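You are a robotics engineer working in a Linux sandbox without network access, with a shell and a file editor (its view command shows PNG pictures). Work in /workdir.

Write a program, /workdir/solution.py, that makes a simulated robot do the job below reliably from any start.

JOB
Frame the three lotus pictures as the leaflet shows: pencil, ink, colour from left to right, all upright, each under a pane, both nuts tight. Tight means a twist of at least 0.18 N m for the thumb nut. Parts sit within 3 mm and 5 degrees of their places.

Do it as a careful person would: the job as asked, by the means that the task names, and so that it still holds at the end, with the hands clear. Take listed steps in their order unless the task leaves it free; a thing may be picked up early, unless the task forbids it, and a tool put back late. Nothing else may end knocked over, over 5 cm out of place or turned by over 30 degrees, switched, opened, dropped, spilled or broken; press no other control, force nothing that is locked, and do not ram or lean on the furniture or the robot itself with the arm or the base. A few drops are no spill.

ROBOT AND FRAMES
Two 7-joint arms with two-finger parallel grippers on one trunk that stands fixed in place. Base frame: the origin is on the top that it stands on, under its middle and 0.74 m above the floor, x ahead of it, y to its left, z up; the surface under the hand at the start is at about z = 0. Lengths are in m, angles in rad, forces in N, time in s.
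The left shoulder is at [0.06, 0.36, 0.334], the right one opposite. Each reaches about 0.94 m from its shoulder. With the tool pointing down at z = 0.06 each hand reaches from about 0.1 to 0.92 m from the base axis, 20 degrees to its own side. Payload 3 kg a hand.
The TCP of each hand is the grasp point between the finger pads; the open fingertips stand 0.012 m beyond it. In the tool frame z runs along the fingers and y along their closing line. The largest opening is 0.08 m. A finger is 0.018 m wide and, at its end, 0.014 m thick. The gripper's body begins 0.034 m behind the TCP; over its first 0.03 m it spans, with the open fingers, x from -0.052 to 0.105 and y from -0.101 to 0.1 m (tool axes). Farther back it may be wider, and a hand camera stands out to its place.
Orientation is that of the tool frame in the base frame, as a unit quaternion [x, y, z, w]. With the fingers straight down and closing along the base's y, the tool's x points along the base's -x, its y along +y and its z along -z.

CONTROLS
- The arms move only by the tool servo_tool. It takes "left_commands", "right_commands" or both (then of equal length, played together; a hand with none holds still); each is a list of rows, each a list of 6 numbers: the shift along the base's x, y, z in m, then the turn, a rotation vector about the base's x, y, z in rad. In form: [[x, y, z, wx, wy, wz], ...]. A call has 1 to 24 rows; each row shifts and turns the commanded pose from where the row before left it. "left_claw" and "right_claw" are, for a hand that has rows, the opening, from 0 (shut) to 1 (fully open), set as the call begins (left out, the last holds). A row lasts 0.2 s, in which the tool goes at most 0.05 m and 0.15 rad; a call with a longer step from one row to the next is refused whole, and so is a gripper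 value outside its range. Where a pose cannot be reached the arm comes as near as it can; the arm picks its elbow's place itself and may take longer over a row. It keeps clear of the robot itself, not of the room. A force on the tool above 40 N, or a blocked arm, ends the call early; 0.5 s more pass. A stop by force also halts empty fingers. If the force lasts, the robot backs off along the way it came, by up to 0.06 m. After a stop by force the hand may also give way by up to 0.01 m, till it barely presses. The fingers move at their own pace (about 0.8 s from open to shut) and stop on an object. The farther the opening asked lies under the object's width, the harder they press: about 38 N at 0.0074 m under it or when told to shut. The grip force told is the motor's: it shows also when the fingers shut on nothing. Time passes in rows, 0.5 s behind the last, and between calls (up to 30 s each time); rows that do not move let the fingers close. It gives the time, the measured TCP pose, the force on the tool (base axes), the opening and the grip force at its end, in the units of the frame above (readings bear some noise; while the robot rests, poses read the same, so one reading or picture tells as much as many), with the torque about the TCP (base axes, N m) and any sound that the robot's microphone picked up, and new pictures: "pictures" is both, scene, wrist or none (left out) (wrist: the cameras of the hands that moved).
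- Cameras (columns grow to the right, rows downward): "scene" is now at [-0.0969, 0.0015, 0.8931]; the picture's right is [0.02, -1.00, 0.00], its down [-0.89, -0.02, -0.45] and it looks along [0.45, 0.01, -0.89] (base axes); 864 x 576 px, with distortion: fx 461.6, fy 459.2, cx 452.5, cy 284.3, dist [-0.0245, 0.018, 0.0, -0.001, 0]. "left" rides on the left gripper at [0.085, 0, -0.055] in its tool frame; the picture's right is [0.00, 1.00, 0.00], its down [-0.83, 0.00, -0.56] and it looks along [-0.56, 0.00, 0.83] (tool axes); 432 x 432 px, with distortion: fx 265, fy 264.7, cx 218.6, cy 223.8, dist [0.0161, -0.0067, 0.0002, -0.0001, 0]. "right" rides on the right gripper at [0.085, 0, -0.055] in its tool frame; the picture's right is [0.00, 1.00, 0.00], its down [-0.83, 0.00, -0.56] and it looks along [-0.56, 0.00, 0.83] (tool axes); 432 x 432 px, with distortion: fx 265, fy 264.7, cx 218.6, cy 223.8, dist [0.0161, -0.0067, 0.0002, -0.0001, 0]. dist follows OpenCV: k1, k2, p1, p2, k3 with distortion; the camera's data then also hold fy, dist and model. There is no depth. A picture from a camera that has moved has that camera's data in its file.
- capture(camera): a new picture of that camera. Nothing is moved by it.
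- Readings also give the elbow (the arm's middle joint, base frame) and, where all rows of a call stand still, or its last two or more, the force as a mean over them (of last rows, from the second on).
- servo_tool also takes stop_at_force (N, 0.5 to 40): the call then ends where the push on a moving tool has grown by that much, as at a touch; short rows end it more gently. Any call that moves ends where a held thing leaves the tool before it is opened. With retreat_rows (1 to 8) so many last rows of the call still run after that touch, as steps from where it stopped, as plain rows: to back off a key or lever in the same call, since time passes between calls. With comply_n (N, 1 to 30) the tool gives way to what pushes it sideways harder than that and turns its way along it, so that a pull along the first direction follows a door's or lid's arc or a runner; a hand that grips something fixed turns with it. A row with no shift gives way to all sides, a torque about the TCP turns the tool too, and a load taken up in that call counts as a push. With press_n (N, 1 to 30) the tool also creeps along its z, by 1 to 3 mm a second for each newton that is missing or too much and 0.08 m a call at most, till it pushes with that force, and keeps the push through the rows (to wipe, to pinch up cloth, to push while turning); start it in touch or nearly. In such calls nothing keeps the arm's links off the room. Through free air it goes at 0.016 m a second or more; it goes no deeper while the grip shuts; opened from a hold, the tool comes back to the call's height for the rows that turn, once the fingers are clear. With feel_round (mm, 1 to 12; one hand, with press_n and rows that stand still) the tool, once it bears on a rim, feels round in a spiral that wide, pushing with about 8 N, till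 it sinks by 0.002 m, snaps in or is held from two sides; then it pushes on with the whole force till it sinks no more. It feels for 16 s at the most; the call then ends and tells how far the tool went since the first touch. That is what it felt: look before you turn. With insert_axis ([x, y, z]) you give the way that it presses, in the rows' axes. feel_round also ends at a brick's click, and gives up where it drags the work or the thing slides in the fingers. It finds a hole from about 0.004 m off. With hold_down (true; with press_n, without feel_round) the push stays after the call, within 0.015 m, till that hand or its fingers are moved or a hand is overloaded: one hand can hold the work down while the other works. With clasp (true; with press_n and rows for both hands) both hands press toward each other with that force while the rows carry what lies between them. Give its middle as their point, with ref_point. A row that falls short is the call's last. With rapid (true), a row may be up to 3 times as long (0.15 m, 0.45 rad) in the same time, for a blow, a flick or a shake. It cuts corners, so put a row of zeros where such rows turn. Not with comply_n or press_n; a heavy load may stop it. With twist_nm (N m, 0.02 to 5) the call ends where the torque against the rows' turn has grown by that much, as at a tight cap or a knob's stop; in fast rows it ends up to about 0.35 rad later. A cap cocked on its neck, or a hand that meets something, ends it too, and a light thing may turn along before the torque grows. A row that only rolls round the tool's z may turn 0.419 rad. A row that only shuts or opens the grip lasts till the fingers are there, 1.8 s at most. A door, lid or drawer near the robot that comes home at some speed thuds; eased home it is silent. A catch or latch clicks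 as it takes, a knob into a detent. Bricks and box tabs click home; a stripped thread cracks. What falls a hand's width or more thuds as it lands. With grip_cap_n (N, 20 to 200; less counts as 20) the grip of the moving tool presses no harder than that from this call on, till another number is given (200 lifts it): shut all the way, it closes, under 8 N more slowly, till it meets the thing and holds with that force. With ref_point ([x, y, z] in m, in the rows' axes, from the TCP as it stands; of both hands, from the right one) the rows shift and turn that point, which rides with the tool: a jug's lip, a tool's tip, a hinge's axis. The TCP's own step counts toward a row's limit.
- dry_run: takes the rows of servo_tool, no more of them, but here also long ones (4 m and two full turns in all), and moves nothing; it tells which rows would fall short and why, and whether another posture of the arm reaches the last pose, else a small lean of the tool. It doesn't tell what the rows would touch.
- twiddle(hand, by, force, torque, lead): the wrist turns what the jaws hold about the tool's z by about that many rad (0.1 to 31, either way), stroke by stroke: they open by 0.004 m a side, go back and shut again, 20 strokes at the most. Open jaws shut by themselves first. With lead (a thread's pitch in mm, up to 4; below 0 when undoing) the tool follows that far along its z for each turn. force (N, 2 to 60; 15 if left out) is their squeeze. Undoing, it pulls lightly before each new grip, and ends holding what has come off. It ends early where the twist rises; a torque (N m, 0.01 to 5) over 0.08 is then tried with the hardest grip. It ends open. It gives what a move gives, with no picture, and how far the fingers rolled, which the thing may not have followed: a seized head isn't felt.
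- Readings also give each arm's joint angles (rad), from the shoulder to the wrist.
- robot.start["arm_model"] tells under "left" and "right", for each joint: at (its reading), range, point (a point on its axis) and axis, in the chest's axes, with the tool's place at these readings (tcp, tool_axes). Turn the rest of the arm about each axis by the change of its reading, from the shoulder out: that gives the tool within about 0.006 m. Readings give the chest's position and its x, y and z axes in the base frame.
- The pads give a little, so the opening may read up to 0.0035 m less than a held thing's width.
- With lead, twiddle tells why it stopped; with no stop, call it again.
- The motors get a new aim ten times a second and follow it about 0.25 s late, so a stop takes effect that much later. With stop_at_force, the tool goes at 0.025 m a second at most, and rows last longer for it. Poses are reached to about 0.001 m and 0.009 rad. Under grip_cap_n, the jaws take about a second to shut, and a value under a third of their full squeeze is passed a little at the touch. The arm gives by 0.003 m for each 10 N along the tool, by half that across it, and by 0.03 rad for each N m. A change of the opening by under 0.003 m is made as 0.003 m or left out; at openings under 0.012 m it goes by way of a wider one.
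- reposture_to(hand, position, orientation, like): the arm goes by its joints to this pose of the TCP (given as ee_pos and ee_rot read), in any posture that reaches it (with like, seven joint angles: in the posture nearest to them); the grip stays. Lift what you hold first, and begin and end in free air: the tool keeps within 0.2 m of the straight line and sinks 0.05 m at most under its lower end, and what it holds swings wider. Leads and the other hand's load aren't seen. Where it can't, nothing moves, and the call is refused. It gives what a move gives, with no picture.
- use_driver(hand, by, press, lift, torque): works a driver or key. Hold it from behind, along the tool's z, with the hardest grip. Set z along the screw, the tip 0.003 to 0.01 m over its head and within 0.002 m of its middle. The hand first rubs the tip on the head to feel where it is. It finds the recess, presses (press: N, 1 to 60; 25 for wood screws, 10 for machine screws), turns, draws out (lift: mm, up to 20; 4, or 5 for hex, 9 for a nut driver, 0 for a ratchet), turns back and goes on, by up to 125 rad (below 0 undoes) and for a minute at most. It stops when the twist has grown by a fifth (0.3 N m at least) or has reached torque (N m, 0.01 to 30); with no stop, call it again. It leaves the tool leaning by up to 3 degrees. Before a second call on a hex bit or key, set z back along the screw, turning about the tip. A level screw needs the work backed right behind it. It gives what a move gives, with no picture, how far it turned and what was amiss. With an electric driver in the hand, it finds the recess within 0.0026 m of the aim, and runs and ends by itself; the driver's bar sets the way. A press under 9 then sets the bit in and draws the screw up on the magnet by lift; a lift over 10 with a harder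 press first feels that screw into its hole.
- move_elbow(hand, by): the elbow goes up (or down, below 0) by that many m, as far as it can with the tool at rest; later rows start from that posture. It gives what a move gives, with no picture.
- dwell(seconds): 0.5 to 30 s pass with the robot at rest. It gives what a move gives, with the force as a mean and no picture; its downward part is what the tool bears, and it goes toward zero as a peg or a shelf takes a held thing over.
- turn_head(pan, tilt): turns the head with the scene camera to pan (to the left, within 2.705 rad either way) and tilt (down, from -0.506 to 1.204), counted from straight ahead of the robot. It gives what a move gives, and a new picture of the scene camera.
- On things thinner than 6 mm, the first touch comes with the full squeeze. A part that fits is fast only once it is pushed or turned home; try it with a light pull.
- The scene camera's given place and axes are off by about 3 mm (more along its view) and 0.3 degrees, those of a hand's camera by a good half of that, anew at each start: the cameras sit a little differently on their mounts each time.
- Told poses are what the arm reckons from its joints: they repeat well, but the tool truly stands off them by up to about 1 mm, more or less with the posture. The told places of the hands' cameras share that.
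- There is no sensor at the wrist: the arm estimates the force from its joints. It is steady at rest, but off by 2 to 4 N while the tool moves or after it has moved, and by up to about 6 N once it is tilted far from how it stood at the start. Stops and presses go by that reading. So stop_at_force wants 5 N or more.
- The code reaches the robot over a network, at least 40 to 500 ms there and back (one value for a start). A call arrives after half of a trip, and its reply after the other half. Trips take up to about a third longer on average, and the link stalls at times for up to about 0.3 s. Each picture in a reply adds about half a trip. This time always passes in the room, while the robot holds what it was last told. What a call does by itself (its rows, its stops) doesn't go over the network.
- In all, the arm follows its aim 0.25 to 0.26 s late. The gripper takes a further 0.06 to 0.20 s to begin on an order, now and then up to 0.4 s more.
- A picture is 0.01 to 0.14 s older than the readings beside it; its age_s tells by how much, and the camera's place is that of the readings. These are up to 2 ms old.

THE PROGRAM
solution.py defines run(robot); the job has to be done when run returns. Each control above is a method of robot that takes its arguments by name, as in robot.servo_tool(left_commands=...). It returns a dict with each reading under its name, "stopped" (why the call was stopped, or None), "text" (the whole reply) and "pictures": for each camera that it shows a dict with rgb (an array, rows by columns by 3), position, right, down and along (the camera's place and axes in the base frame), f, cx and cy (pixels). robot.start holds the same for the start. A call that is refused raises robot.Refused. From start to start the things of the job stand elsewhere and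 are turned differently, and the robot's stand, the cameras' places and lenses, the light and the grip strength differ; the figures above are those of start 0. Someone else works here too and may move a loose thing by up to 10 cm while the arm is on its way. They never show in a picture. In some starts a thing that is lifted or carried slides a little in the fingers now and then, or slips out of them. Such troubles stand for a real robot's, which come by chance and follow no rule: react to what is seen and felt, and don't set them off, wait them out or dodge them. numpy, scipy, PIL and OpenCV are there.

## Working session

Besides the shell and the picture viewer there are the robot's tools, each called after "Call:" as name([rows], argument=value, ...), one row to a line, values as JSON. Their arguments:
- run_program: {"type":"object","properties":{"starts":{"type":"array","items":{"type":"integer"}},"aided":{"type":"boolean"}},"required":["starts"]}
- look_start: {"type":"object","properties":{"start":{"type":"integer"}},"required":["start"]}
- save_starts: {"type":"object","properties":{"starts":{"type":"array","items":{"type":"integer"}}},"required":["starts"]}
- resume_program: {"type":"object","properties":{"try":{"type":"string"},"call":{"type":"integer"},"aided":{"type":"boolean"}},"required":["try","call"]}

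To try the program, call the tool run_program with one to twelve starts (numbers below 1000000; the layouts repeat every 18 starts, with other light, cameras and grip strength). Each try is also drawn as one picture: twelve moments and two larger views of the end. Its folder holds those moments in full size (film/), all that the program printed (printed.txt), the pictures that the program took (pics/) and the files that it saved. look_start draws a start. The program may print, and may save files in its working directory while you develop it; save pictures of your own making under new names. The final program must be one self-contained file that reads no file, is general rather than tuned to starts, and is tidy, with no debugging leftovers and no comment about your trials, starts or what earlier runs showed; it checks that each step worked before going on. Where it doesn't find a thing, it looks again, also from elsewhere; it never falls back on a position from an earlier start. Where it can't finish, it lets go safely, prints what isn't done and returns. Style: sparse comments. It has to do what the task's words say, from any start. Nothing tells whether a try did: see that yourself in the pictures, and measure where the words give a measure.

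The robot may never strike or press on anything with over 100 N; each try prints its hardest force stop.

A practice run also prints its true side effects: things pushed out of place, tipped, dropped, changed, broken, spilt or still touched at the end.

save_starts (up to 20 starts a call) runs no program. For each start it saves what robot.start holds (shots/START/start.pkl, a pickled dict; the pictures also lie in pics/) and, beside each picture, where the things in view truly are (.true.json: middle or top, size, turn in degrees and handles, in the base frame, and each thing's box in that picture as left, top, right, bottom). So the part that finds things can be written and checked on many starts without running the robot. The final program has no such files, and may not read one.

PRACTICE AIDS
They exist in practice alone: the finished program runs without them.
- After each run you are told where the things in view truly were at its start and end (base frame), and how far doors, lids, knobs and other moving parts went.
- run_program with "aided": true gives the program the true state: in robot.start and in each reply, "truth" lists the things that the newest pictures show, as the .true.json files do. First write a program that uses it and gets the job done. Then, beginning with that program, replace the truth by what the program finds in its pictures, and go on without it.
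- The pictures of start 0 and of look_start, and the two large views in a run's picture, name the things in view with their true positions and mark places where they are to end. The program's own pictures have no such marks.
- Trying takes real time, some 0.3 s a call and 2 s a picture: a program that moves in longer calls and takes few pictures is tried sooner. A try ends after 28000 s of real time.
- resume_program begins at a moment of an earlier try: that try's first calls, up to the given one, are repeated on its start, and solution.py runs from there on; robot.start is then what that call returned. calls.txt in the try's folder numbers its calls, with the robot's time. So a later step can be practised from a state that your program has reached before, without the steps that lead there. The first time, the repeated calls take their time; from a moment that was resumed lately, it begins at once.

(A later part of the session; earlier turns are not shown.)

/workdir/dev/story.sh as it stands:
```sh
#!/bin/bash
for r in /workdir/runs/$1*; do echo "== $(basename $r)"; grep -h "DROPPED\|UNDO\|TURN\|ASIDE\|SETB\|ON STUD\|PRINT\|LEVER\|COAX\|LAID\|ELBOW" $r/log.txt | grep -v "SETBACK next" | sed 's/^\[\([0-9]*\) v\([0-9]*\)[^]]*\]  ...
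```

```bash
cd /workdir; dev/story.sh 064 | cut -c1-420 | grep -v "^$"; grep -v "reposture\|hop\|servo_tool" runs/064_start114/log.txt | awk '/LAID ink pane/{f=1} f' | cut -c1-150 | head -75
```

```text
== 064_start103
LAID pencil picture LAID ink picture LAID colour picture LAID pencil pane LAID ink pane LAID colour pane ASIDE nut ASIDE nut 
== 064_start110
LAID pencil picture LAID ink picture LAID colour picture LAID pencil pane LAID ink pane LAID colour pane ASIDE nut 
== 064_start111
ASIDE back LAID pencil picture LAID ink picture LAID colour picture slip@191 ASIDE pane slip@238 LAID pencil pane LAID ink pane LAID colour pane ASIDE nut 
== 064_start112
ASIDE back LAID pencil picture LAID ink picture LAID colour picture LAID pencil pane LAID ink pane LAID colour pane ASIDE nut ASIDE nut ASIDE nut <445v63 nut is not seen in the hand> 
== 064_start113
ASIDE back LAID pencil picture LAID ink picture LAID colour picture <194v31 pane is not where it was> LAID pencil pane LAID ink pane LAID colour pane ASIDE nut 
== 064_start114
slip@56 LEVER LAID pencil picture LAID ink picture LAID colour picture LAID pencil pane LAID ink pane LAID colour pane ASIDE nut <413v58 front does not lie flat> UNDO ASIDE front COAX left <555v70 front is not where it was> COAX left ASIDE front COAX left ASIDE front COAX left ASIDE front COAX left ASIDE front COAX left ASIDE front COAX left ASIDE front COAX left ASIDE front 
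== 064_start115
ASIDE back LAID pencil picture LAID ink picture LAID colour picture LAID pencil pane LAID ink pane LAID colour pane ASIDE nut 
== 064_start116
ASIDE back LAID pencil picture LAID ink picture slip@146 LAID colour picture LAID pencil pane slip@246 LAID ink pane slip@285 LAID colour pane ASIDE nut 
== 064_start117
ASIDE back LAID pencil picture LAID ink picture LAID colour picture LAID pencil pane LAID ink pane LAID colour pane ASIDE nut <338v49 grip missed the nut> ASIDE nut ASIDE nut 
== 064_start118
ASIDE back LAID pencil picture LAID ink picture LAID colour picture LAID pencil pane LAID ink pane LAID colour pane ASIDE nut 
== 064_start119
LAID pencil picture LAID ink picture LAID colour picture LAID pencil pane LAID ink pane LAID colour pane ASIDE nut 
== 064_start120
LAID pencil picture LAID ink picture LAID colour picture LAID pencil pane LAID ink pane LAID colour pane ASIDE nut 
[264 v38 417s] LAID ink pane
[268 v39 422s]   sight right pane [ 270.06 -390.21   17.85   -0.      0.04    4.24] moved [-1.34  0.   -0.15 -0.    0.04  2.6 ] 1.00
[268 v39 422s] BRING pane  right
[272 v40 427s]   sight right back [269.98 -71.59  27.02   0.18  -0.01   6.97] moved [-0.55  0.3  -0.17  0.16 -0.05 -0.2 ] 0.99
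[274 v41 430s]   sight right pane [ 270.69 -390.14   17.72   -0.02    0.16    7.28] moved [ 0.63  0.07 -0.13 -0.02  0.12  3.04] 1.00
[276 v41 435s]   at grip [-0.61  0.26  0.38] [ -2.78   0.    12.   500.     0.  ] 0.068 0.0
[277 v41 437s]   shut 540 18.5
[281 v42 443s]   hold [-0.22  0.22  0.27 -1.54 -2.81 -2.45] 1.00 29
[281 v42 443s]   frame again [-0.08 -0.01  0.09 -0.24  0.03 -0.91] 0.83 31
[291 v42 458s]   seated pane [ 0.36 -0.4   1.08  4.77  1.24 -0.78]
[293 v42 461s]   off pane 0.3783907922313007 [0.9  0.81 1.17 1.07]
[293 v42 461s]   off pane 0.3783907922313007 [0.9  0.81 1.17 1.07]
[305 v42 481s]   proud [-0.5 -0.6]
[305 v42 481s] LAID colour pane
[312 v43 492s]   sight left front [440.91 -87.65  25.26  -0.35  -0.32  55.57] moved [ 1.1  -0.22  0.22 -0.2  -0.26  1.85] 1.00
[312 v43 492s] BRING front  left
[314 v44 494s]   sight left front [440.79 -87.33  25.26  -0.19  -0.44  55.99] moved [-0.12  0.32 -0.    0.16 -0.11  0.42] 1.00
[316 v44 500s]   at grip [ 0.   -0.61 -0.6 ] [  7.26  40.     6.45 300.     0.  ] 0.046 0.0
[317 v44 502s]   shut 327 24.1
[320 v45 504s]   hold [ 0.03 -0.19  0.03  0.07 -1.44 -0.48] 1.00 103
[320 v45 504s]   frame again [ 0.92 -2.45 -0.32 -0.26  0.12  0.88] 0.97 53
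[322 v46 508s]   hold [-0.   -0.01 -0.01  0.33 -0.14  0.15] 1.00 103
[335 v46 526s]   seated front [ 0.19 -0.28 20.7   0.59  1.97 -1.93]
[338 v47 530s]   hold [ 0.03 -0.01  0.03 -0.22  1.7   1.05] 1.00 103
[338 v47 530s]   frame again [-0.14  0.08  0.13  0.13 -0.06 -0.16] 0.94 52
[340 v48 533s]   hold [-0.    0.01  0.   -0.21  0.01 -0.02] 1.00 103
[355 v48 557s]   seated front [ 0.22  0.25  1.6  -0.15  3.68 -2.72]
[361 v49 564s]   sight left front [271.1  -74.45  37.47  -0.3   -0.25   7.55] moved [ 0.25 -0.74 -1.16 -0.15 -3.94  3.5 ] 1.00
[361 v49 564s]   off front 0.5197805283209955 [0.57 0.61 0.54 0.58]
[365 v50 568s]   sight left nut [ 313.41  341.11   12.6  -676.15  -58.41 -103.53] moved [   3.19    9.26   -8.4  -676.11  -58.97 -105.1 ] 1.00
[365 v50 568s]   tight nut
[365 v50 568s] BRING nut  None
[365 v50 568s] ASIDE nut
[367 v51 571s]   sight left nut [ 313.34  341.29   14.29 -737.91  -51.1  -107.18] moved [ -0.07   0.18   1.69 -61.15   8.19  -8.19] 1.00
[367 v51 571s]   tight nut (np.float64(0.0006), 'board')
[369 v52 575s]   sight left nut [ 313.12  341.61   15.36 -748.31 -117.84  -81.41] moved [ -0.22   0.32   1.07 -14.8  -51.14  46.45] 1.00
[371 v52 582s]   at grip [-0.42  0.26 -0.05] [   0.44   -0.44   12.7   568.47 -761.21] 0.036 0.0
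[372 v52 584s]   shut 228 24.1
[382 v53 605s]   sight left nut [437.07 -70.14  20.99   0.01  -0.04  -1.3 ] moved [-0.97  0.04 -0.28  1.01  1.5   0.45] 1.00
[382 v53 605s] BRING nut  left
[384 v54 608s]   sight left nut [437.3  -69.71  21.01  -0.02  -0.01  -1.32] moved [ 0.24  0.42  0.03 -0.03  0.03 -0.02] 1.00
[386 v54 615s]   at grip [-0.    0.51 -0.61] [  -0.     0.     1.6   -0.  -785.4] 0.036 0.0
[387 v54 616s]   shut 237 20.3
[390 v55 620s]   hold [-0.17  1.19  0.31  0.   -0.   -0.  ] 1.00 32
[390 v55 620s]   frame again [ 0.87  0.54  0.13  1.33  0.38 -0.45] 1.00 41
[395 v55 627s]   seated nut [ 0.57  0.06  6.43 -0.78 -1.86  0.5 ]
[396 v55 630s]       ['the left tool went since the first touch: [-0.0006, 0.0004, -0.0062]', 'stopped in row 4 (left hand): it sank and bears again, 
[402 v56 638s]   sight left nut [270.9   57.45  57.24  -8.42 -45.39   7.66] moved [  0.06  -1.11   0.72  -4.86 -42.47   0.13] 1.00
[402 v56 638s]   off nut 0.49608806398879907 [0.82 0.82 0.82 0.82]
[404 v57 640s]   sight left nut [270.87  58.08  56.5   -5.54 -13.32   7.47] moved [ -0.03   0.63  -0.74  -5.49 -13.34  -0.  ] 0.86
[406 v57 648s]   at grip [ 0.06 -0.19 -0.4 ] [-0.   0.   1.6 -0.   0. ] 0.036 0.0
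[407 v57 678s]     twiddle left [271.6  58.9  56.5] F [0.9, 0.0, 0.0] [-0.19  0.2   0.02] w 0.0378 
[407 v57 678s]       ['fingers rolled: 10.001', 'strokes: 4']
[413 v58 688s]   sight left front [ 245.66  -71.     49.38  -79.69    0.03 -194.25] moved [ -26.32    4.04   11.97  -79.73    0.06 -200.57] 0.99
[413 v58 688s] SETBACK the front does not lie flat
[421 v59 696s]   sight left nut [ 271.8    58.41   55.75  -67.12  -29.41 -193.1 ] moved [  0.56  -0.96   0.86   9.64 -30.4    2.34] 1.00
[421 v59 696s]   off nut 0.9555623341162347 [0.86 0.86 0.86 0.86]
[423 v60 698s]    best nut [ 272.38   58.49   54.64    5.53  -15.51 -195.61] 0.81
[423 v60 698s]   sight left nut [ 272.38   58.49   54.64    5.53  -15.51 -195.61] moved [  0.58   0.08  -1.11   3.99 -15.95  -1.29] 0.81
[425 v60 706s]   at grip [-0.45 -0.18 -0.84] [-0.   0.   1.6 -0.   0. ] 0.036 0.0
[426 v60 752s]     twiddle left [270.9  59.   62.1] F [0.3, 0.5, -1.4] [-0.22 -0.03 -0.03] w 0.0252 it has come off its thread and is still held
[426 v60 752s]       ['fingers rolled: -11.17', 'strokes: 5', 'stopped: it has come off its thread and is still held']
[426 v60 752s] UNDO
[435 v61 772s]   sight left front [ 244.87  -69.8    49.4   -79.98    1.03 -188.54] moved [-0.79  1.21  0.02 -0.18  1.25  5.67] 0.99
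[439 v62 776s]    best nut None None
[443 v63 780s]    best nut None None
[447 v64 784s]   sight left front [ 245.05  -69.71   49.57  -79.61    0.73 -188.17] moved [ 0.18  0.08  0.17  0.35 -0.32  0.38] 0.99
[447 v64 784s] BRING front  left
[447 v64 784s] ASIDE front
[451 v65 787s]   sight left front [ 245.05  -69.81   49.56  -79.43   -1.71 -188.37] moved [-0.01 -0.1  -0.01 -0.05 -2.45 -0.11] 0.98
[453 v66 790s]   sight left front [ 245.03  -69.45   49.53  -79.61    0.4  -188.45] moved [-0.01  0.36 -0.03  0.03  2.11 -0.16] 0.99
[456 v66 799s]   at grip [-0.7   0.24 -0.05] [  7.26  40.     6.45 300.     0.  ] 0.046 0.0
[457 v66 800s]   shut 327 23.4
[466 v67 818s]   sight left front [436.95 -70.16  25.27  -0.29  -0.32   3.97] moved [-0.24 -0.03  0.04  0.36 -3.37  3.76] 1.00
[470 v68 822s]   sight left back [ 252.96  -71.41   27.09    0.24   -0.04 -124.  ] moved [ 8.08 -1.61  0.09  0.23 -0.06 64.9 ] 0.91
```

```bash
cd /workdir && ls && wc -l src/* && cat src/60_job.py
```

```text
build.py
dev
pics
runs
shots
solution.py
src
src_old2
src_old3
src_old4
src_old5
src_old6
src_old7
src_old8
src_old9
start0
   65 src/05_dev.py
   86 src/10_head.py
  149 src/20_parts.py
  268 src/30_view.py
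  201 src/40_arm.py
  297 src/50_bench.py
  498 src/60_job.py
 1564 total
# ---------------------------------------------------------------- the job

STARTING, TIGHTENING = [(10, 0.28)], [(18, 0.28), (18, 0.28), (10, 0.28), (3, 0.22)]  # rad, N m
STUD_ORDER = (STUD_Y, -STUD_Y, STUD_Y)  # the first nut is only started, and tightened last
LOWEST_CARRY, FLUSH, LEVEL_ROLL = 0.026, 0.0012, 0.1
RETRY_SHIFTS = 0.0007 * np.array([(0, 0), (0, 0), (-1, 0), (1, 0), (0, -1), (0, 1)])
MOST_TRIES = 20


@dataclass
class Grip:
    hand: np.ndarray  # the tool's pose in the part's frame
    width: float
    opening: float
    force: float


def hands_on_nut(kind, fitting):
    yaws = sorted(np.arange(-11, 13) * np.pi / 12, key=abs)
    if kind is NUT_ON_RIM:
        return [hand_at(x - TIP[0], 0, z, lean=0) for z in (-0.018, -0.015) for x in (0.002, -0.002, 0.006, -0.005)]
    if kind is NUT_ON_HEAD:
        return [hand_at(0.012, 0, z, yaw, -0.3) for z in (-0.007, -0.004) for yaw in yaws]
    return [hand_at(-TIP[0] * (1 - 1.5 * lean), 0, z, yaw, lean)
            for z in (-0.0108, -0.006, -0.0025)[:1 if fitting else 3]
            for lean in (0, 0.3, 0.6)[:1 if fitting else 3] for yaw in yaws]


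def grips(kind, fitting):
    """Ways to hold a part, best first; fewer of them serve for fitting it than for moving it."""
    yaws = (0,) if fitting else (0, np.pi)
    if kind.sheet:
        return [Grip(hand_at(x, y, z - kind.thick, yaw, lean), 0.055, opening, 20)
                for yaw in yaws for x in (-0.001, 0.01, -0.012, 0.02, -0.022)[:1 if fitting else 5]
                for lean in (LEAN, 0.6, 0.7, 0.25, 0)[:3 if fitting else 5] for z in (-0.0001, 0.0007)
                for y, opening in ((0, 0.068), (0, 0.062), (0.002, 0.0615), (-0.002, 0.0615))]
    if kind is FRONT:
        return [Grip(hand_at(0.012, y, -0.008, yaw, lean), 0.033, 0.046, 200)
                for yaw in yaws for lean in (0.3, 0) for y in (0.04, -0.04)]
    if kind.nut:
        return [Grip(hand, 0.025, 0.036, 30) for hand in hands_on_nut(kind, fitting)]
    return [Grip(hand_at(0.034, y, -0.006, yaw, 0), 0.0234, 0.036, 200) for yaw in yaws for y in (0.04, -0.04)]


def unrolled(part):
    """The pose to grip a part at. A sheet with one side up is taken with a level hand, at its lower side."""
    roll = np.arcsin(part.T[2, 1]) * part.kind.sheet
    return raised(part.T, -abs(part.kind.half[1] * np.sin(roll))) @ pose(w=(-roll, 0, 0))


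class Job:
    def __init__(self, robot):
        self.link = Link(robot)
        self.arms = [Arm(self.link, "left"), Arm(self.link, "right")]
        self.bench = Bench(self.link, self.arms)
        self.room_made, self.front_tried, self.misses = False, False, 0
        self.studs_to_do, self.studs_to_undo = list(STUD_ORDER), []
        DEV.job = self  # DEV

    def arms_for(self, part):
        """The arms, the handier one first."""
        return sorted(self.bench.arms_for(part.T), key=lambda arm: apart(arm.aim, part.T) > 0.05)

    def plan(self, part, target, fitting=False):
        """An arm and a grip that take the part to its target, and what is in the fingers' way."""
        options, others = [], self.bench.others(part)
        choice = sorted(grips(part.kind, fitting),
                        key=lambda grip: part.kind.nut and tilt_of(part.T @ grip.hand @ DOWN) // 0.35)
        if self.misses > 1:
            np.random.default_rng(self.misses).shuffle(choice)
        places = [unrolled(part), target]
        for margin, arm, grip in product((0.003 if part.kind.sheet else 0.006, 0.001), self.arms_for(part), choice):
            if arm.reaches(*[T @ grip.hand for T in places]):
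                hand = np.vstack([hand_points(grip.opening), hand_points(grip.width)])
                points = np.vstack([apply(T @ grip.hand, hand) for T in places[:1 if fitting else 2]])
                depths = [other.depth(points, margin).max() for other in others]
                if max(depths) < 0:
                    return arm, grip, None
                options.append((max(depths), arm, grip, others[np.argmax(depths)]))
        DEV.log("  tight", part.kind.name, *[(round(o[0], 4), o[3].kind.name) for o in sorted(options, key=lambda o: o[0])[:1]])  # DEV
        return min(options, key=lambda option: option[0], default=[None] * 4)[1:]

    def reach_for(self, arm, part, grip, beyond=0.0):
        """Lowers the open fingers round a part."""
        over = raised(unrolled(part) @ grip.hand, 0.04)
        if part.kind in (NUT_ON_HEAD, NUT_ON_RIM) or part.kind is PANE and self.bench.back.covers(part.T, 0.05):
            arm.travel(over)
        else:
            self.bench.sight(arm, part, over, 0.006)
        top = apply(part.T, footprint(part.kind) * [1, 1, 0])[:, 2].max()
        part.T = unrolled(part)
        goal = raised(part.T @ grip.hand, -beyond)
        arm.go(at_least(goal, top + 0.022), opening=grip.opening, grip_cap_n=grip.force, step=0.005, rest=1)
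        if not arm.bear_down(goal) and arm.tool[2, 3] - goal[2, 3] > 0.0005:
            arm.touch(moved(arm.aim, between(arm.tool, goal)))
        DEV.log("  at grip", between(goal, arm.tool)[:3] * 1e3, six(grip.hand @ DOWN)[[0, 1, 2, 4, 5]] * 1e3, grip.opening, beyond)  # DEV
        if arm.tool[2, 3] - goal[2, 3] > beyond + (0.01 if part.kind.sheet else 0.004):
            raise Missing(f"something is in the way of the {part.kind.name}")

    def pick(self, arm, part, grip):
        """Lifts a part. Every other try at a sheet goes down to whatever it lies on."""
        self.misses += 1
        self.reach_for(arm, part, grip, 0.012 * (part.kind.sheet and self.misses % 2 == 0))
        width = arm.set_opening(grip.width - 0.01, grip.force)
        DEV.log("  shut %.0f" % (width * 1e4), arm.read("grip_force"))  # DEV
        if not -0.0075 < width - grip.width < 0.003:
            raise Missing(f"the grip missed the {part.kind.name}")
        arm.load, arm.grip, arm.hold = part, grip, inv(arm.tool) @ part.T
        DEV.lifted(arm)  # DEV
        on_studs = part.kind is FRONT and self.bench.back.covers(part.T)
        arm.go(raised(arm.aim, 0.01 + on_studs * STUD_LENGTH), step=0.005)
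        self.misses = 0

    def carry(self, arm, goal):
        """Takes the load to the goal, just above whatever it passes."""
        load, path = arm.load, arm.way(arm.aim, goal @ inv(arm.hold), 0.018)
        points = np.vstack([apply(arm.hold, footprint(load.kind)), hand_points(arm.grip.width)])
        clearance = 0.02 if load.kind is FRONT else 0.008  # a long part dips far if it tips in the fingers
        lifts = [max(self.bench.depth(load, there, 0.01).max() + clearance, LOWEST_CARRY - there[:, 2].min(), 0)
                 for there in (apply(T, points) for T in path)]
        heights = maximum_filter1d([T[2, 3] + lift for T, lift in zip(path, lifts)], 3)
        arm.go(*[raised(T, z - T[2, 3]) for T, z in zip(path, heights)], step=0.025, rest=1)

    def check_hold(self, arm):
        """Measures how the load sits in the fingers, and blanks it out of the view that is returned."""
        view, kind = arm.look(), arm.load.kind
        fit = view.fit_load(kind, arm.hold)
        DEV.log("  hold", six(inv(view.tool @ arm.hold) @ fit.T) * 1e3, "%.2f" % fit.support, len(fit.marks[0]))  # DEV
        if fit.support < 0.6:
            raise Setback(f"the {kind.name} is not seen in the hand")
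        arm.hold = inv(view.tool) @ fit.T
        x, _, z = apply(inv(arm.hold), TIP + grid([0], [-0.035, 0.035], [0])).T
        if kind.sheet and (z.min() < -0.0055 or abs(x).max() > 0.008):
            raise Setback(f"the {kind.name} sits badly in the hand")
        view.hide(apply(fit.T, [*footprint(kind, 0.003), *footprint(kind, 0.003) * [1, 1, 0]]))
        return view

    def release(self, arm):
        arm.load.T, arm.load = arm.tool @ arm.hold, None
        arm.set_opening(arm.grip.width + 0.005, arm.grip.force)
        arm.go(raised(arm.aim, 0.012), step=0.004)

    def set_down(self, arm, spot):
        self.carry(arm, raised(spot, 0.015))
        arm.touch(raised(spot @ inv(arm.hold), -0.01))
        self.release(arm)

    def unload(self, arm, away_from=None):
        for spot in self.bench.rests_for(arm.load, away_from):
            if arm.reaches(spot @ inv(arm.hold)):
                return self.set_down(arm, spot)
        raise Setback(f"there is no room for the {arm.load.kind.name}")

    def put_aside(self, part, away_from=None):
        DEV.log("ASIDE", part.kind.name)  # DEV
        self.inspect(part)
        for spot in islice(self.bench.rests_for(part, away_from), 6):
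            arm, grip, _ = self.plan(part, spot)
            if arm:
                self.pick(self.bench.engage(arm), part, grip)
                return self.set_down(arm, spot)
        self.misses += 1
        raise Missing(f"the {part.kind.name} cannot be moved")

    def clear(self, field):
        """Takes one loose part off a field of the board, if there is any."""
        for part in self.bench.loose:
            if field.covers(part.T, 0.02):
                self.put_aside(part, away_from=field)
                return True
        return False

    def insert(self, arm, seat, depth):
        """Lowers the load by depth into its seat on the frame, and lets go of it there."""
        frame, kind = self.bench.frame, arm.load.kind
        aside = {NUT: flat(0.035, -0.03 * np.sign(seat[1, 3])), FRONT: flat(0.118)}.get(kind, flat(LANE + 0.005))
        short = {NUT: -0.004, FRONT: 0.002}.get(kind, 0.0007)  # flat parts are let go just short of touching
        ends = [(0, s * STUD_Y, 0) if kind is FRONT else (*(s * np.array(kind.half)), 0) for s in (1, -1)]
        y = apply(inv(frame.T), arm.load.T[:3, 3])[1]
        if kind.sheet and abs(y) > 0.1:
            self.carry(arm, level(frame.T) @ flat(LANE, np.clip(y, -0.2, 0.2)))
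        for shift in RETRY_SHIFTS:
            self.carry(arm, level(frame.T) @ seat @ aside)
            fit = self.check_hold(arm).refit(frame.kind, level(frame.T, self.bench.frame_top))
            if fit.support < LEAST_SUPPORT:
                raise Missing("the frame is not where it was")
            DEV.log("  frame again", between(frame.T @ seat, fit.T @ seat) * 1e3, "%.2f" % fit.support, len(fit.marks[0]))  # DEV
            frame.T = fit.T
            place = level(frame.T, self.bench.frame_top) @ seat @ flat(*shift)
            self.carry(arm, raised(place, depth + 0.0075))
            if kind is FRONT:
                self.check_hold(arm)
            goal = place @ inv(arm.hold)
            arm.line_up(raised(goal, depth + 0.0015), apply(arm.hold, ends), 0.0003)
            (arm.touch if kind is FRONT else arm.bear_down)(raised(arm.aim, short - depth - 0.0015))
            DEV.log("  seated", kind.name, between(goal, arm.tool) * 1e3)  # DEV
            if kind is NUT and arm.tool[2, 3] - goal[2, 3] > 0.003:
                arm.move(rest=4, press_n=6, feel_round=3)
            if arm.tool[2, 3] - goal[2, 3] < (0.008 if kind is FRONT else 0.0018):
                return self.release(arm)
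            arm.go(raised(arm.aim, depth + 0.005), step=0.006)
        raise Setback(f"the {kind.name} does not go in")

    def inspect(self, part):
        self.bench.inspect(self.arms_for(part)[0], part)

    def sits_in(self, part, seat, beside=0.006, below=0.012, above=0.012):
        """Whether the part lies in its seat on the frame, within these bounds."""
        corners = grid([-1, 1], [-1, 1], [0]) * [*part.kind.half, 0] * (part.kind is not NUT)
        off = apply(part.T, corners) - apply(self.bench.frame.T @ seat, corners)
        DEV.log("  off", part.kind.name, abs(off[:, :2]).max() * 1e3, off[:, 2] * 1e3) if abs(off).max() < 0.02 else 0  # DEV
        return abs(off[:, :2]).max() < beside and -below < off[:, 2].mean() and off[:, 2].max() < above

    def is_seated(self, part, seat, **bounds):
        self.inspect(part)
        return self.sits_in(part, seat, **bounds)

    def bring(self, part, seat, depth):
        """Takes a part to its seat, or first does what that needs."""
        bench = self.bench
        movable = [other for other in bench.loose + [bench.front] * (not bench.closed) if other is not part]
        for other in movable:
            if other.depth(apply(part.T, footprint(part.kind, -0.002) * [1, 1, 0])).max() > 0.002 and self.misses < 2:
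                return self.put_aside(other, away_from=part)
        roll = abs(part.T[2, 1]) * part.kind.sheet
        if roll > 0.27:
            return self.draw(part, 0.045)
        arm, grip, blocker = self.plan(part, bench.frame.T @ seat, fitting=True)
        DEV.log("BRING", part.kind.name, part.name, arm and arm.side)  # DEV
        tipped = roll > LEVEL_ROLL and not bench.back.covers(part.T)
        hemmed_in = blocker and self.plan(part, unrolled(part))[2] not in (None, bench.board)
        if tipped and hemmed_in or part.kind.sheet and self.misses > 3:
            return self.draw(part, 0.025)
        if hemmed_in and blocker in movable and self.misses < 2:
            return self.put_aside(blocker, away_from=part)
        hides_back = part is bench.front and bench.back.covers(part.T, 0.05)
        if hides_back and self.clear(bench.field(FRONT)):
            return
        if blocker or not arm or hides_back or self.misses > 1 or part.kind is NUT and tilt_of(part.T) > 0.2:
            return self.put_aside(part, away_from=part if part.kind is NUT else None)
        bench.engage(arm)
        if part.kind is PANE and not bench.back.covers(part.T, 0.05):
            bench.watch_back(arm, part)
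        self.pick(arm, part, grip)
        self.insert(arm, seat, depth)

    def make_room(self):
        """Lays the back and the front square on their own fields of the board."""
        bench = self.bench
        for arm in reversed(self.arms):
            if not arm.calibrated:
                bench.engage(arm)
        if bench.back_astray() and self.clear(bench.field(BACK)):
            return
        for part in [bench.front] if bench.back_covered() else [bench.back, bench.front]:
            rest = next(bench.rests_for(part), part.T)
            if apart(rest, part.T) > 0.02 or abs(yaw_of(inv(rest) @ part.T)) > 0.1 or tilt_of(part.T) > 0.03:
                self.put_aside(part)
                return self.inspect(part)
        self.room_made = True

    def hand_for(self, part, *poses):
        return self.bench.engage(max(self.arms_for(part), key=lambda arm: arm.reaches(*poses)))

    def feel_ends(self, sheet, seat):
        """Feels how far a sheet stands proud of its seat, at the end that is worse."""
        ends = [level(self.bench.back.T, BACK.top) @ seat @ hand_at(x) for x in (0.03, -0.025)]
        arm, heights = self.hand_for(sheet, *ends), []
        arm.travel(raised(ends[0], 0.02), opening=0.02)
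        for end in ends:
            arm.go(raised(end, 0.011), step=0.02)
            arm.bear_down(raised(end, -0.005))
            heights.append(arm.tool[2, 3] - end[2, 3])
            arm.go(raised(end, 0.014))
        DEV.log("  proud", np.array(heights) * 1e3)  # DEV
        return max(heights) if max(heights) > FLUSH else min(heights)

    def coax(self, sheet, seat):
        """Pushes in the ends and sides of a sheet that rests on the pocket's walls, so that it drops."""
        top = level(self.bench.back.T @ seat, BACK.top + 0.001)
        strokes = [(top @ hand_at(s * start - TIP[0], lean=0), top @ hand_at(s * end - TIP[0], lean=0), wide, narrow)
                   for start, end, wide, narrow in ((0.058, 0.047, 0.025, 0.025), (0.028, 0.028, 0.07, 0.052))
                   for s in (1, -1)]
        arm = self.hand_for(sheet, *[stroke[0] for stroke in strokes])
        DEV.log("COAX", arm.side)  # DEV
        arm.travel(raised(strokes[0][0], 0.03))
        for start, end, wide, narrow in strokes:
            arm.go(raised(start, 0.03), raised(start, 0.008), opening=wide, step=0.015)
            arm.touch(start)
            arm.touch(end)
            arm.set_opening(narrow)
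            arm.set_opening(wide)
            arm.go(raised(start, 0.002), raised(start, 0.03))

    def draw(self, sheet, distance):
        """Draws a sheet sideways under the fingertips: a leaning one onto its support, a level one outward."""
        leaning, side = abs(sheet.T[2, 1]) > LEVEL_ROLL, sheet.T[:3, 1]
        side = side * np.sign(side[2] if leaning else side @ between(self.bench.back.T, sheet.T)[:3])
        spot = pose(sheet.T[:3, 3] + leaning * SHEET_HALF[1] * side) @ hand_at(-TIP[0], lean=0)
        arm, self.misses = self.hand_for(sheet, spot), 0
        DEV.log("LEVER", arm.side, six(spot)[:3] * 1e3)  # DEV
        arm.travel(raised(spot, 0.025), opening=0)
        arm.go(raised(spot, 0.012), step=0.004)
        if not arm.bear_down(raised(spot, BOARD_TOP + TIP[2] - spot[2, 3] - 0.0005)):
            raise Missing(f"the {sheet.kind.name} is not felt where it was seen")
        path = [flat(*(d * side[:2] / norm(side[:2]))) for d in np.linspace(0, distance, 10)]
        depths = np.array([self.bench.depth(sheet, apply(T @ arm.tool, hand_points(0)), 0.002).max() for T in path])
        free = np.cumprod(depths < max(depths[0], 0) + 0.002).sum()
        arm.move(path[free - 1] @ arm.aim, step=0.002, press_n=6)
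        arm.go(raised(arm.tool, 0.02), step=0.005)
        self.bench.survey()

    def lies_flush(self, sheet, seat):
        """Whether a sheet lies flat in its pocket, if need be after coaxing."""
        proud = self.feel_ends(sheet, seat)
        if proud > FLUSH:
            self.coax(sheet, seat)
            self.inspect(self.bench.back)
            proud = self.feel_ends(sheet, seat)
        return -0.002 < proud <= FLUSH

    def lay(self, sheet, name, laid, seat, depth):
        """Brings a sheet to its pocket, or, once it is there, makes sure that it lies flat in it."""
        bench = self.bench
        if self.sits_in(sheet, seat):
            if self.lies_flush(sheet, seat):
                DEV.log("LAID", name, sheet.kind.name)  # DEV
                laid.append(name)
                bench.loose.remove(sheet)
                bench.back.kind, bench.watch = back_holding(bench.pictures, bench.panes), None
                return
            self.inspect(sheet)
        self.bring(sheet, seat, depth)

    def lay_picture(self, name):
        picture = self.bench.find(PICTURE, 1, flat(LANE), name)
        self.inspect(picture)
        self.lay(picture, name, self.bench.pictures, flat(0, POCKET_Y[name], -PANE.thick), POCKET_DEPTH)

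    def lay_pane(self):
        bench = self.bench
        pane = bench.find(PANE, len(POCKET_Y) - len(bench.panes), flat(LANE))
        seats = {name: flat(y=y) for name, y in POCKET_Y.items() if name not in bench.panes}
        if not any(self.sits_in(pane, seat) for seat in seats.values()):
            self.inspect(pane)
        name = min(seats, key=lambda name: min(apart(pane.T, bench.back.T @ seats[name]), 0.04))
        self.lay(pane, name, bench.panes, seats[name], PANE.thick)

    def close(self):
        """Puts on the front. Before another try, makes sure that no pane has come up."""
        bench, seat = self.bench, flat(z=FRONT.thick)
        bench.closed = self.is_seated(bench.front, seat, beside=0.015, below=0.002, above=0.002)
        if bench.closed:
            return
        if self.front_tried and not bench.back.covers(bench.front.T, 0.08):
            self.inspect(bench.back)
            for pocket in (flat(y=y) for y in POCKET_Y.values()):
                self.lies_flush(Part(PANE, bench.back.T @ pocket), pocket)
        self.front_tried = True
        self.bring(bench.front, seat, STUD_LENGTH)

    def turn_over(self, nut):
        """Gives a tumbled nut a quarter turn and sets it on the frame's edge, where the leaning hand has room."""
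        if nut.kind is NUT_ON_RIM:
            self.bench.settle(nut)
            nut.T = level(nut.T)
        arm, grip, _ = self.plan(nut, nut.T)
        if not arm:
            raise Missing("the nut is out of reach")
        self.pick(self.bench.engage(arm), nut, grip)
        edge = level(self.bench.front.T) @ flat(0.04, 0.04 * arm.sign)
        self.set_down(arm, edge @ hand_at(z=0.002, lean=1.12) @ arm.hold)
        nut.T = raised(edge, NUT.thick)

    def straddle(self, nut):
        """Lowers the open fingers round a nut on its stud."""
        nut.T = level(nut.T)
        arm, grip, _ = self.plan(nut, nut.T, fitting=True)
        if not arm:
            raise Missing("the stud is out of reach")
        self.reach_for(self.bench.engage(arm), nut, replace(grip, force=200))
        return arm, grip

    def screw(self, nut, spells):
        """Runs a nut down its stud; tells whether the twist rose to a tight one."""
        arm, grip = self.straddle(nut)
        lowest = self.bench.frame_top + NUT.thick
        for by, torque in spells:
            stopped = self.link("twiddle", hand=arm.side, by=by, torque=torque, lead=THREAD_PITCH_MM)["stopped"]
            arm.aim = arm.tool
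            if stopped:
                break
            nut.T = at_least(raised(nut.T, -by / (2 * np.pi) * THREAD_PITCH_MM / 1000), lowest)
            arm.go(pose(between(arm.aim, nut.T @ grip.hand)[:3]) @ arm.aim, step=0.001)
        arm.go(raised(arm.aim, 0.03), step=0.01)
        return "twist" in (stopped or "")

    def fasten(self):
        """Starts a nut on the next stud, and tightens it if the other stud has one, too."""
        bench, y = self.bench, self.studs_to_do[0]
        tight, started = flat(0, y, NUT.thick), flat(0, y, NUT.thick + THREAD_LENGTH)
        if y in bench.nuts:
            bench.nuts.remove(y)
            bench.loose.append(Part(NUT, bench.front.T @ started))
        nut = bench.find(NUT, 2 - len(bench.nuts), tight)
        self.inspect(nut)
        if nut.kind is not NUT:
            DEV.log("TURN", "rim" if nut.kind is NUT_ON_RIM else "head")  # DEV
            return self.turn_over(nut)
        if not self.sits_in(nut, started, above=0.003):
            return self.bring(nut, started, STUD_LENGTH - FRONT.thick - THREAD_LENGTH)
        twisted = self.screw(nut, TIGHTENING if bench.nuts else STARTING)
        self.inspect(bench.front)
        if apply(bench.front.T, footprint(FRONT))[:, 2].max() > BACK.top + 0.002:
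            bench.loose.remove(nut)
            self.studs_to_undo, self.studs_to_do, bench.nuts = [y, *bench.nuts], list(STUD_ORDER), []
            raise Setback("the front does not lie flat")
        if bench.nuts and not (twisted and self.is_seated(nut, tight, above=0.0045)):
            raise Setback("the nut is not tight yet")
        DEV.log("TIGHT" if bench.nuts else "STARTED", y)  # DEV
        bench.loose.remove(nut)
        bench.nuts.append(self.studs_to_do.pop(0))

    def unfasten(self):
        """Takes a nut off again. With both studs bare, the front counts as loose."""
        bench, seat = self.bench, flat(0, self.studs_to_undo[0], NUT.thick + THREAD_LENGTH / 2)
        nut = Part(NUT, bench.front.T @ seat)
        if not (bench.look_closely(bench.engage(self.arms_for(nut)[0]), nut, 0.02) and self.sits_in(nut, seat, 0.02)):
            self.studs_to_undo.pop(0)
            bench.closed, bench.back.T = bool(self.studs_to_undo), level(bench.front.T, BACK.top)
            return
        arm, grip = self.straddle(nut)
        hold = inv(arm.tool) @ nut.T
        self.link("twiddle", hand=arm.side, by=-18, lead=-THREAD_PITCH_MM)
        DEV.log("UNDO")  # DEV
        arm.aim = arm.tool
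        if arm.read("grip_force") > 4:
            arm.load, arm.grip, arm.hold = nut, grip, hold
            bench.loose.append(nut)
        arm.go(raised(arm.aim, 0.015), step=0.003)
        if arm.load:
            self.unload(arm, away_from=bench.field(FRONT))
        self.inspect(bench.front)

    def steps_left(self):
        bench = self.bench
        return ([("frame back", self.make_room)] * (not self.room_made)
                + [(f"{name} picture", partial(self.lay_picture, name))
                   for name in POCKET_Y if name not in bench.pictures]
                + [(f"pane on the {name} picture", self.lay_pane) for name in POCKET_Y if name not in bench.panes]
                + [("frame front", self.unfasten)] * len(self.studs_to_undo)
                + [("frame front", self.close)] * (not bench.closed)
                + [(f"{'left' if y > 0 else 'right'} thumb nut", self.fasten) for y in self.studs_to_do])

    def let_go(self, arm):
        """Sets down what the hand still holds, notes where a lost load fell, and lifts the hand clear."""
        if arm.holds():
            with suppress(Setback):
                self.unload(arm)
        if arm.holds():
            arm.touch(raised(arm.aim, -0.07))
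        if arm.load:
            arm.load.T = pose(-arm.overrun) @ arm.tool @ arm.hold
            self.bench.settle(arm.load)
            DEV.log("  fell", six(arm.load.T) * 1e3)  # DEV
            arm.load = None
        arm.set_opening(arm.read("width") + 0.005)
        arm.move(arm.unfolded(at_least(arm.aim, TRAVEL_HEIGHT)), step=0.01)

    def run(self):
        for arm in self.arms:
            arm.move(raised(arm.aim, 0.04))
        tries, surveyed = Counter(), False
        while (steps := self.steps_left()) and tries[len(steps)] < MOST_TRIES:
            tries[len(steps)] += 1
            try:
                if not surveyed:
                    self.bench.survey()
                    surveyed = True
                    self.room_made &= not (self.bench.back_astray() or self.bench.back_covered())
                self.steps_left()[0][1]()
            except Setback as setback:
                print(f"Setback: {setback}")
                DEV.log("SETBACK", setback)  # DEV
                surveyed = surveyed and not isinstance(setback, Missing)
                for arm in self.arms:
                    with suppress(Setback):
                        self.let_go(arm)
        for arm in self.arms:
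            with suppress(Setback):
                arm.park()
        left = dict(self.steps_left())
        print("Not done: " + ", ".join(left) if left else "The pictures are framed.")


def run(robot):
    DEV.robot(robot)  # DEV
    Job(robot).run()
```

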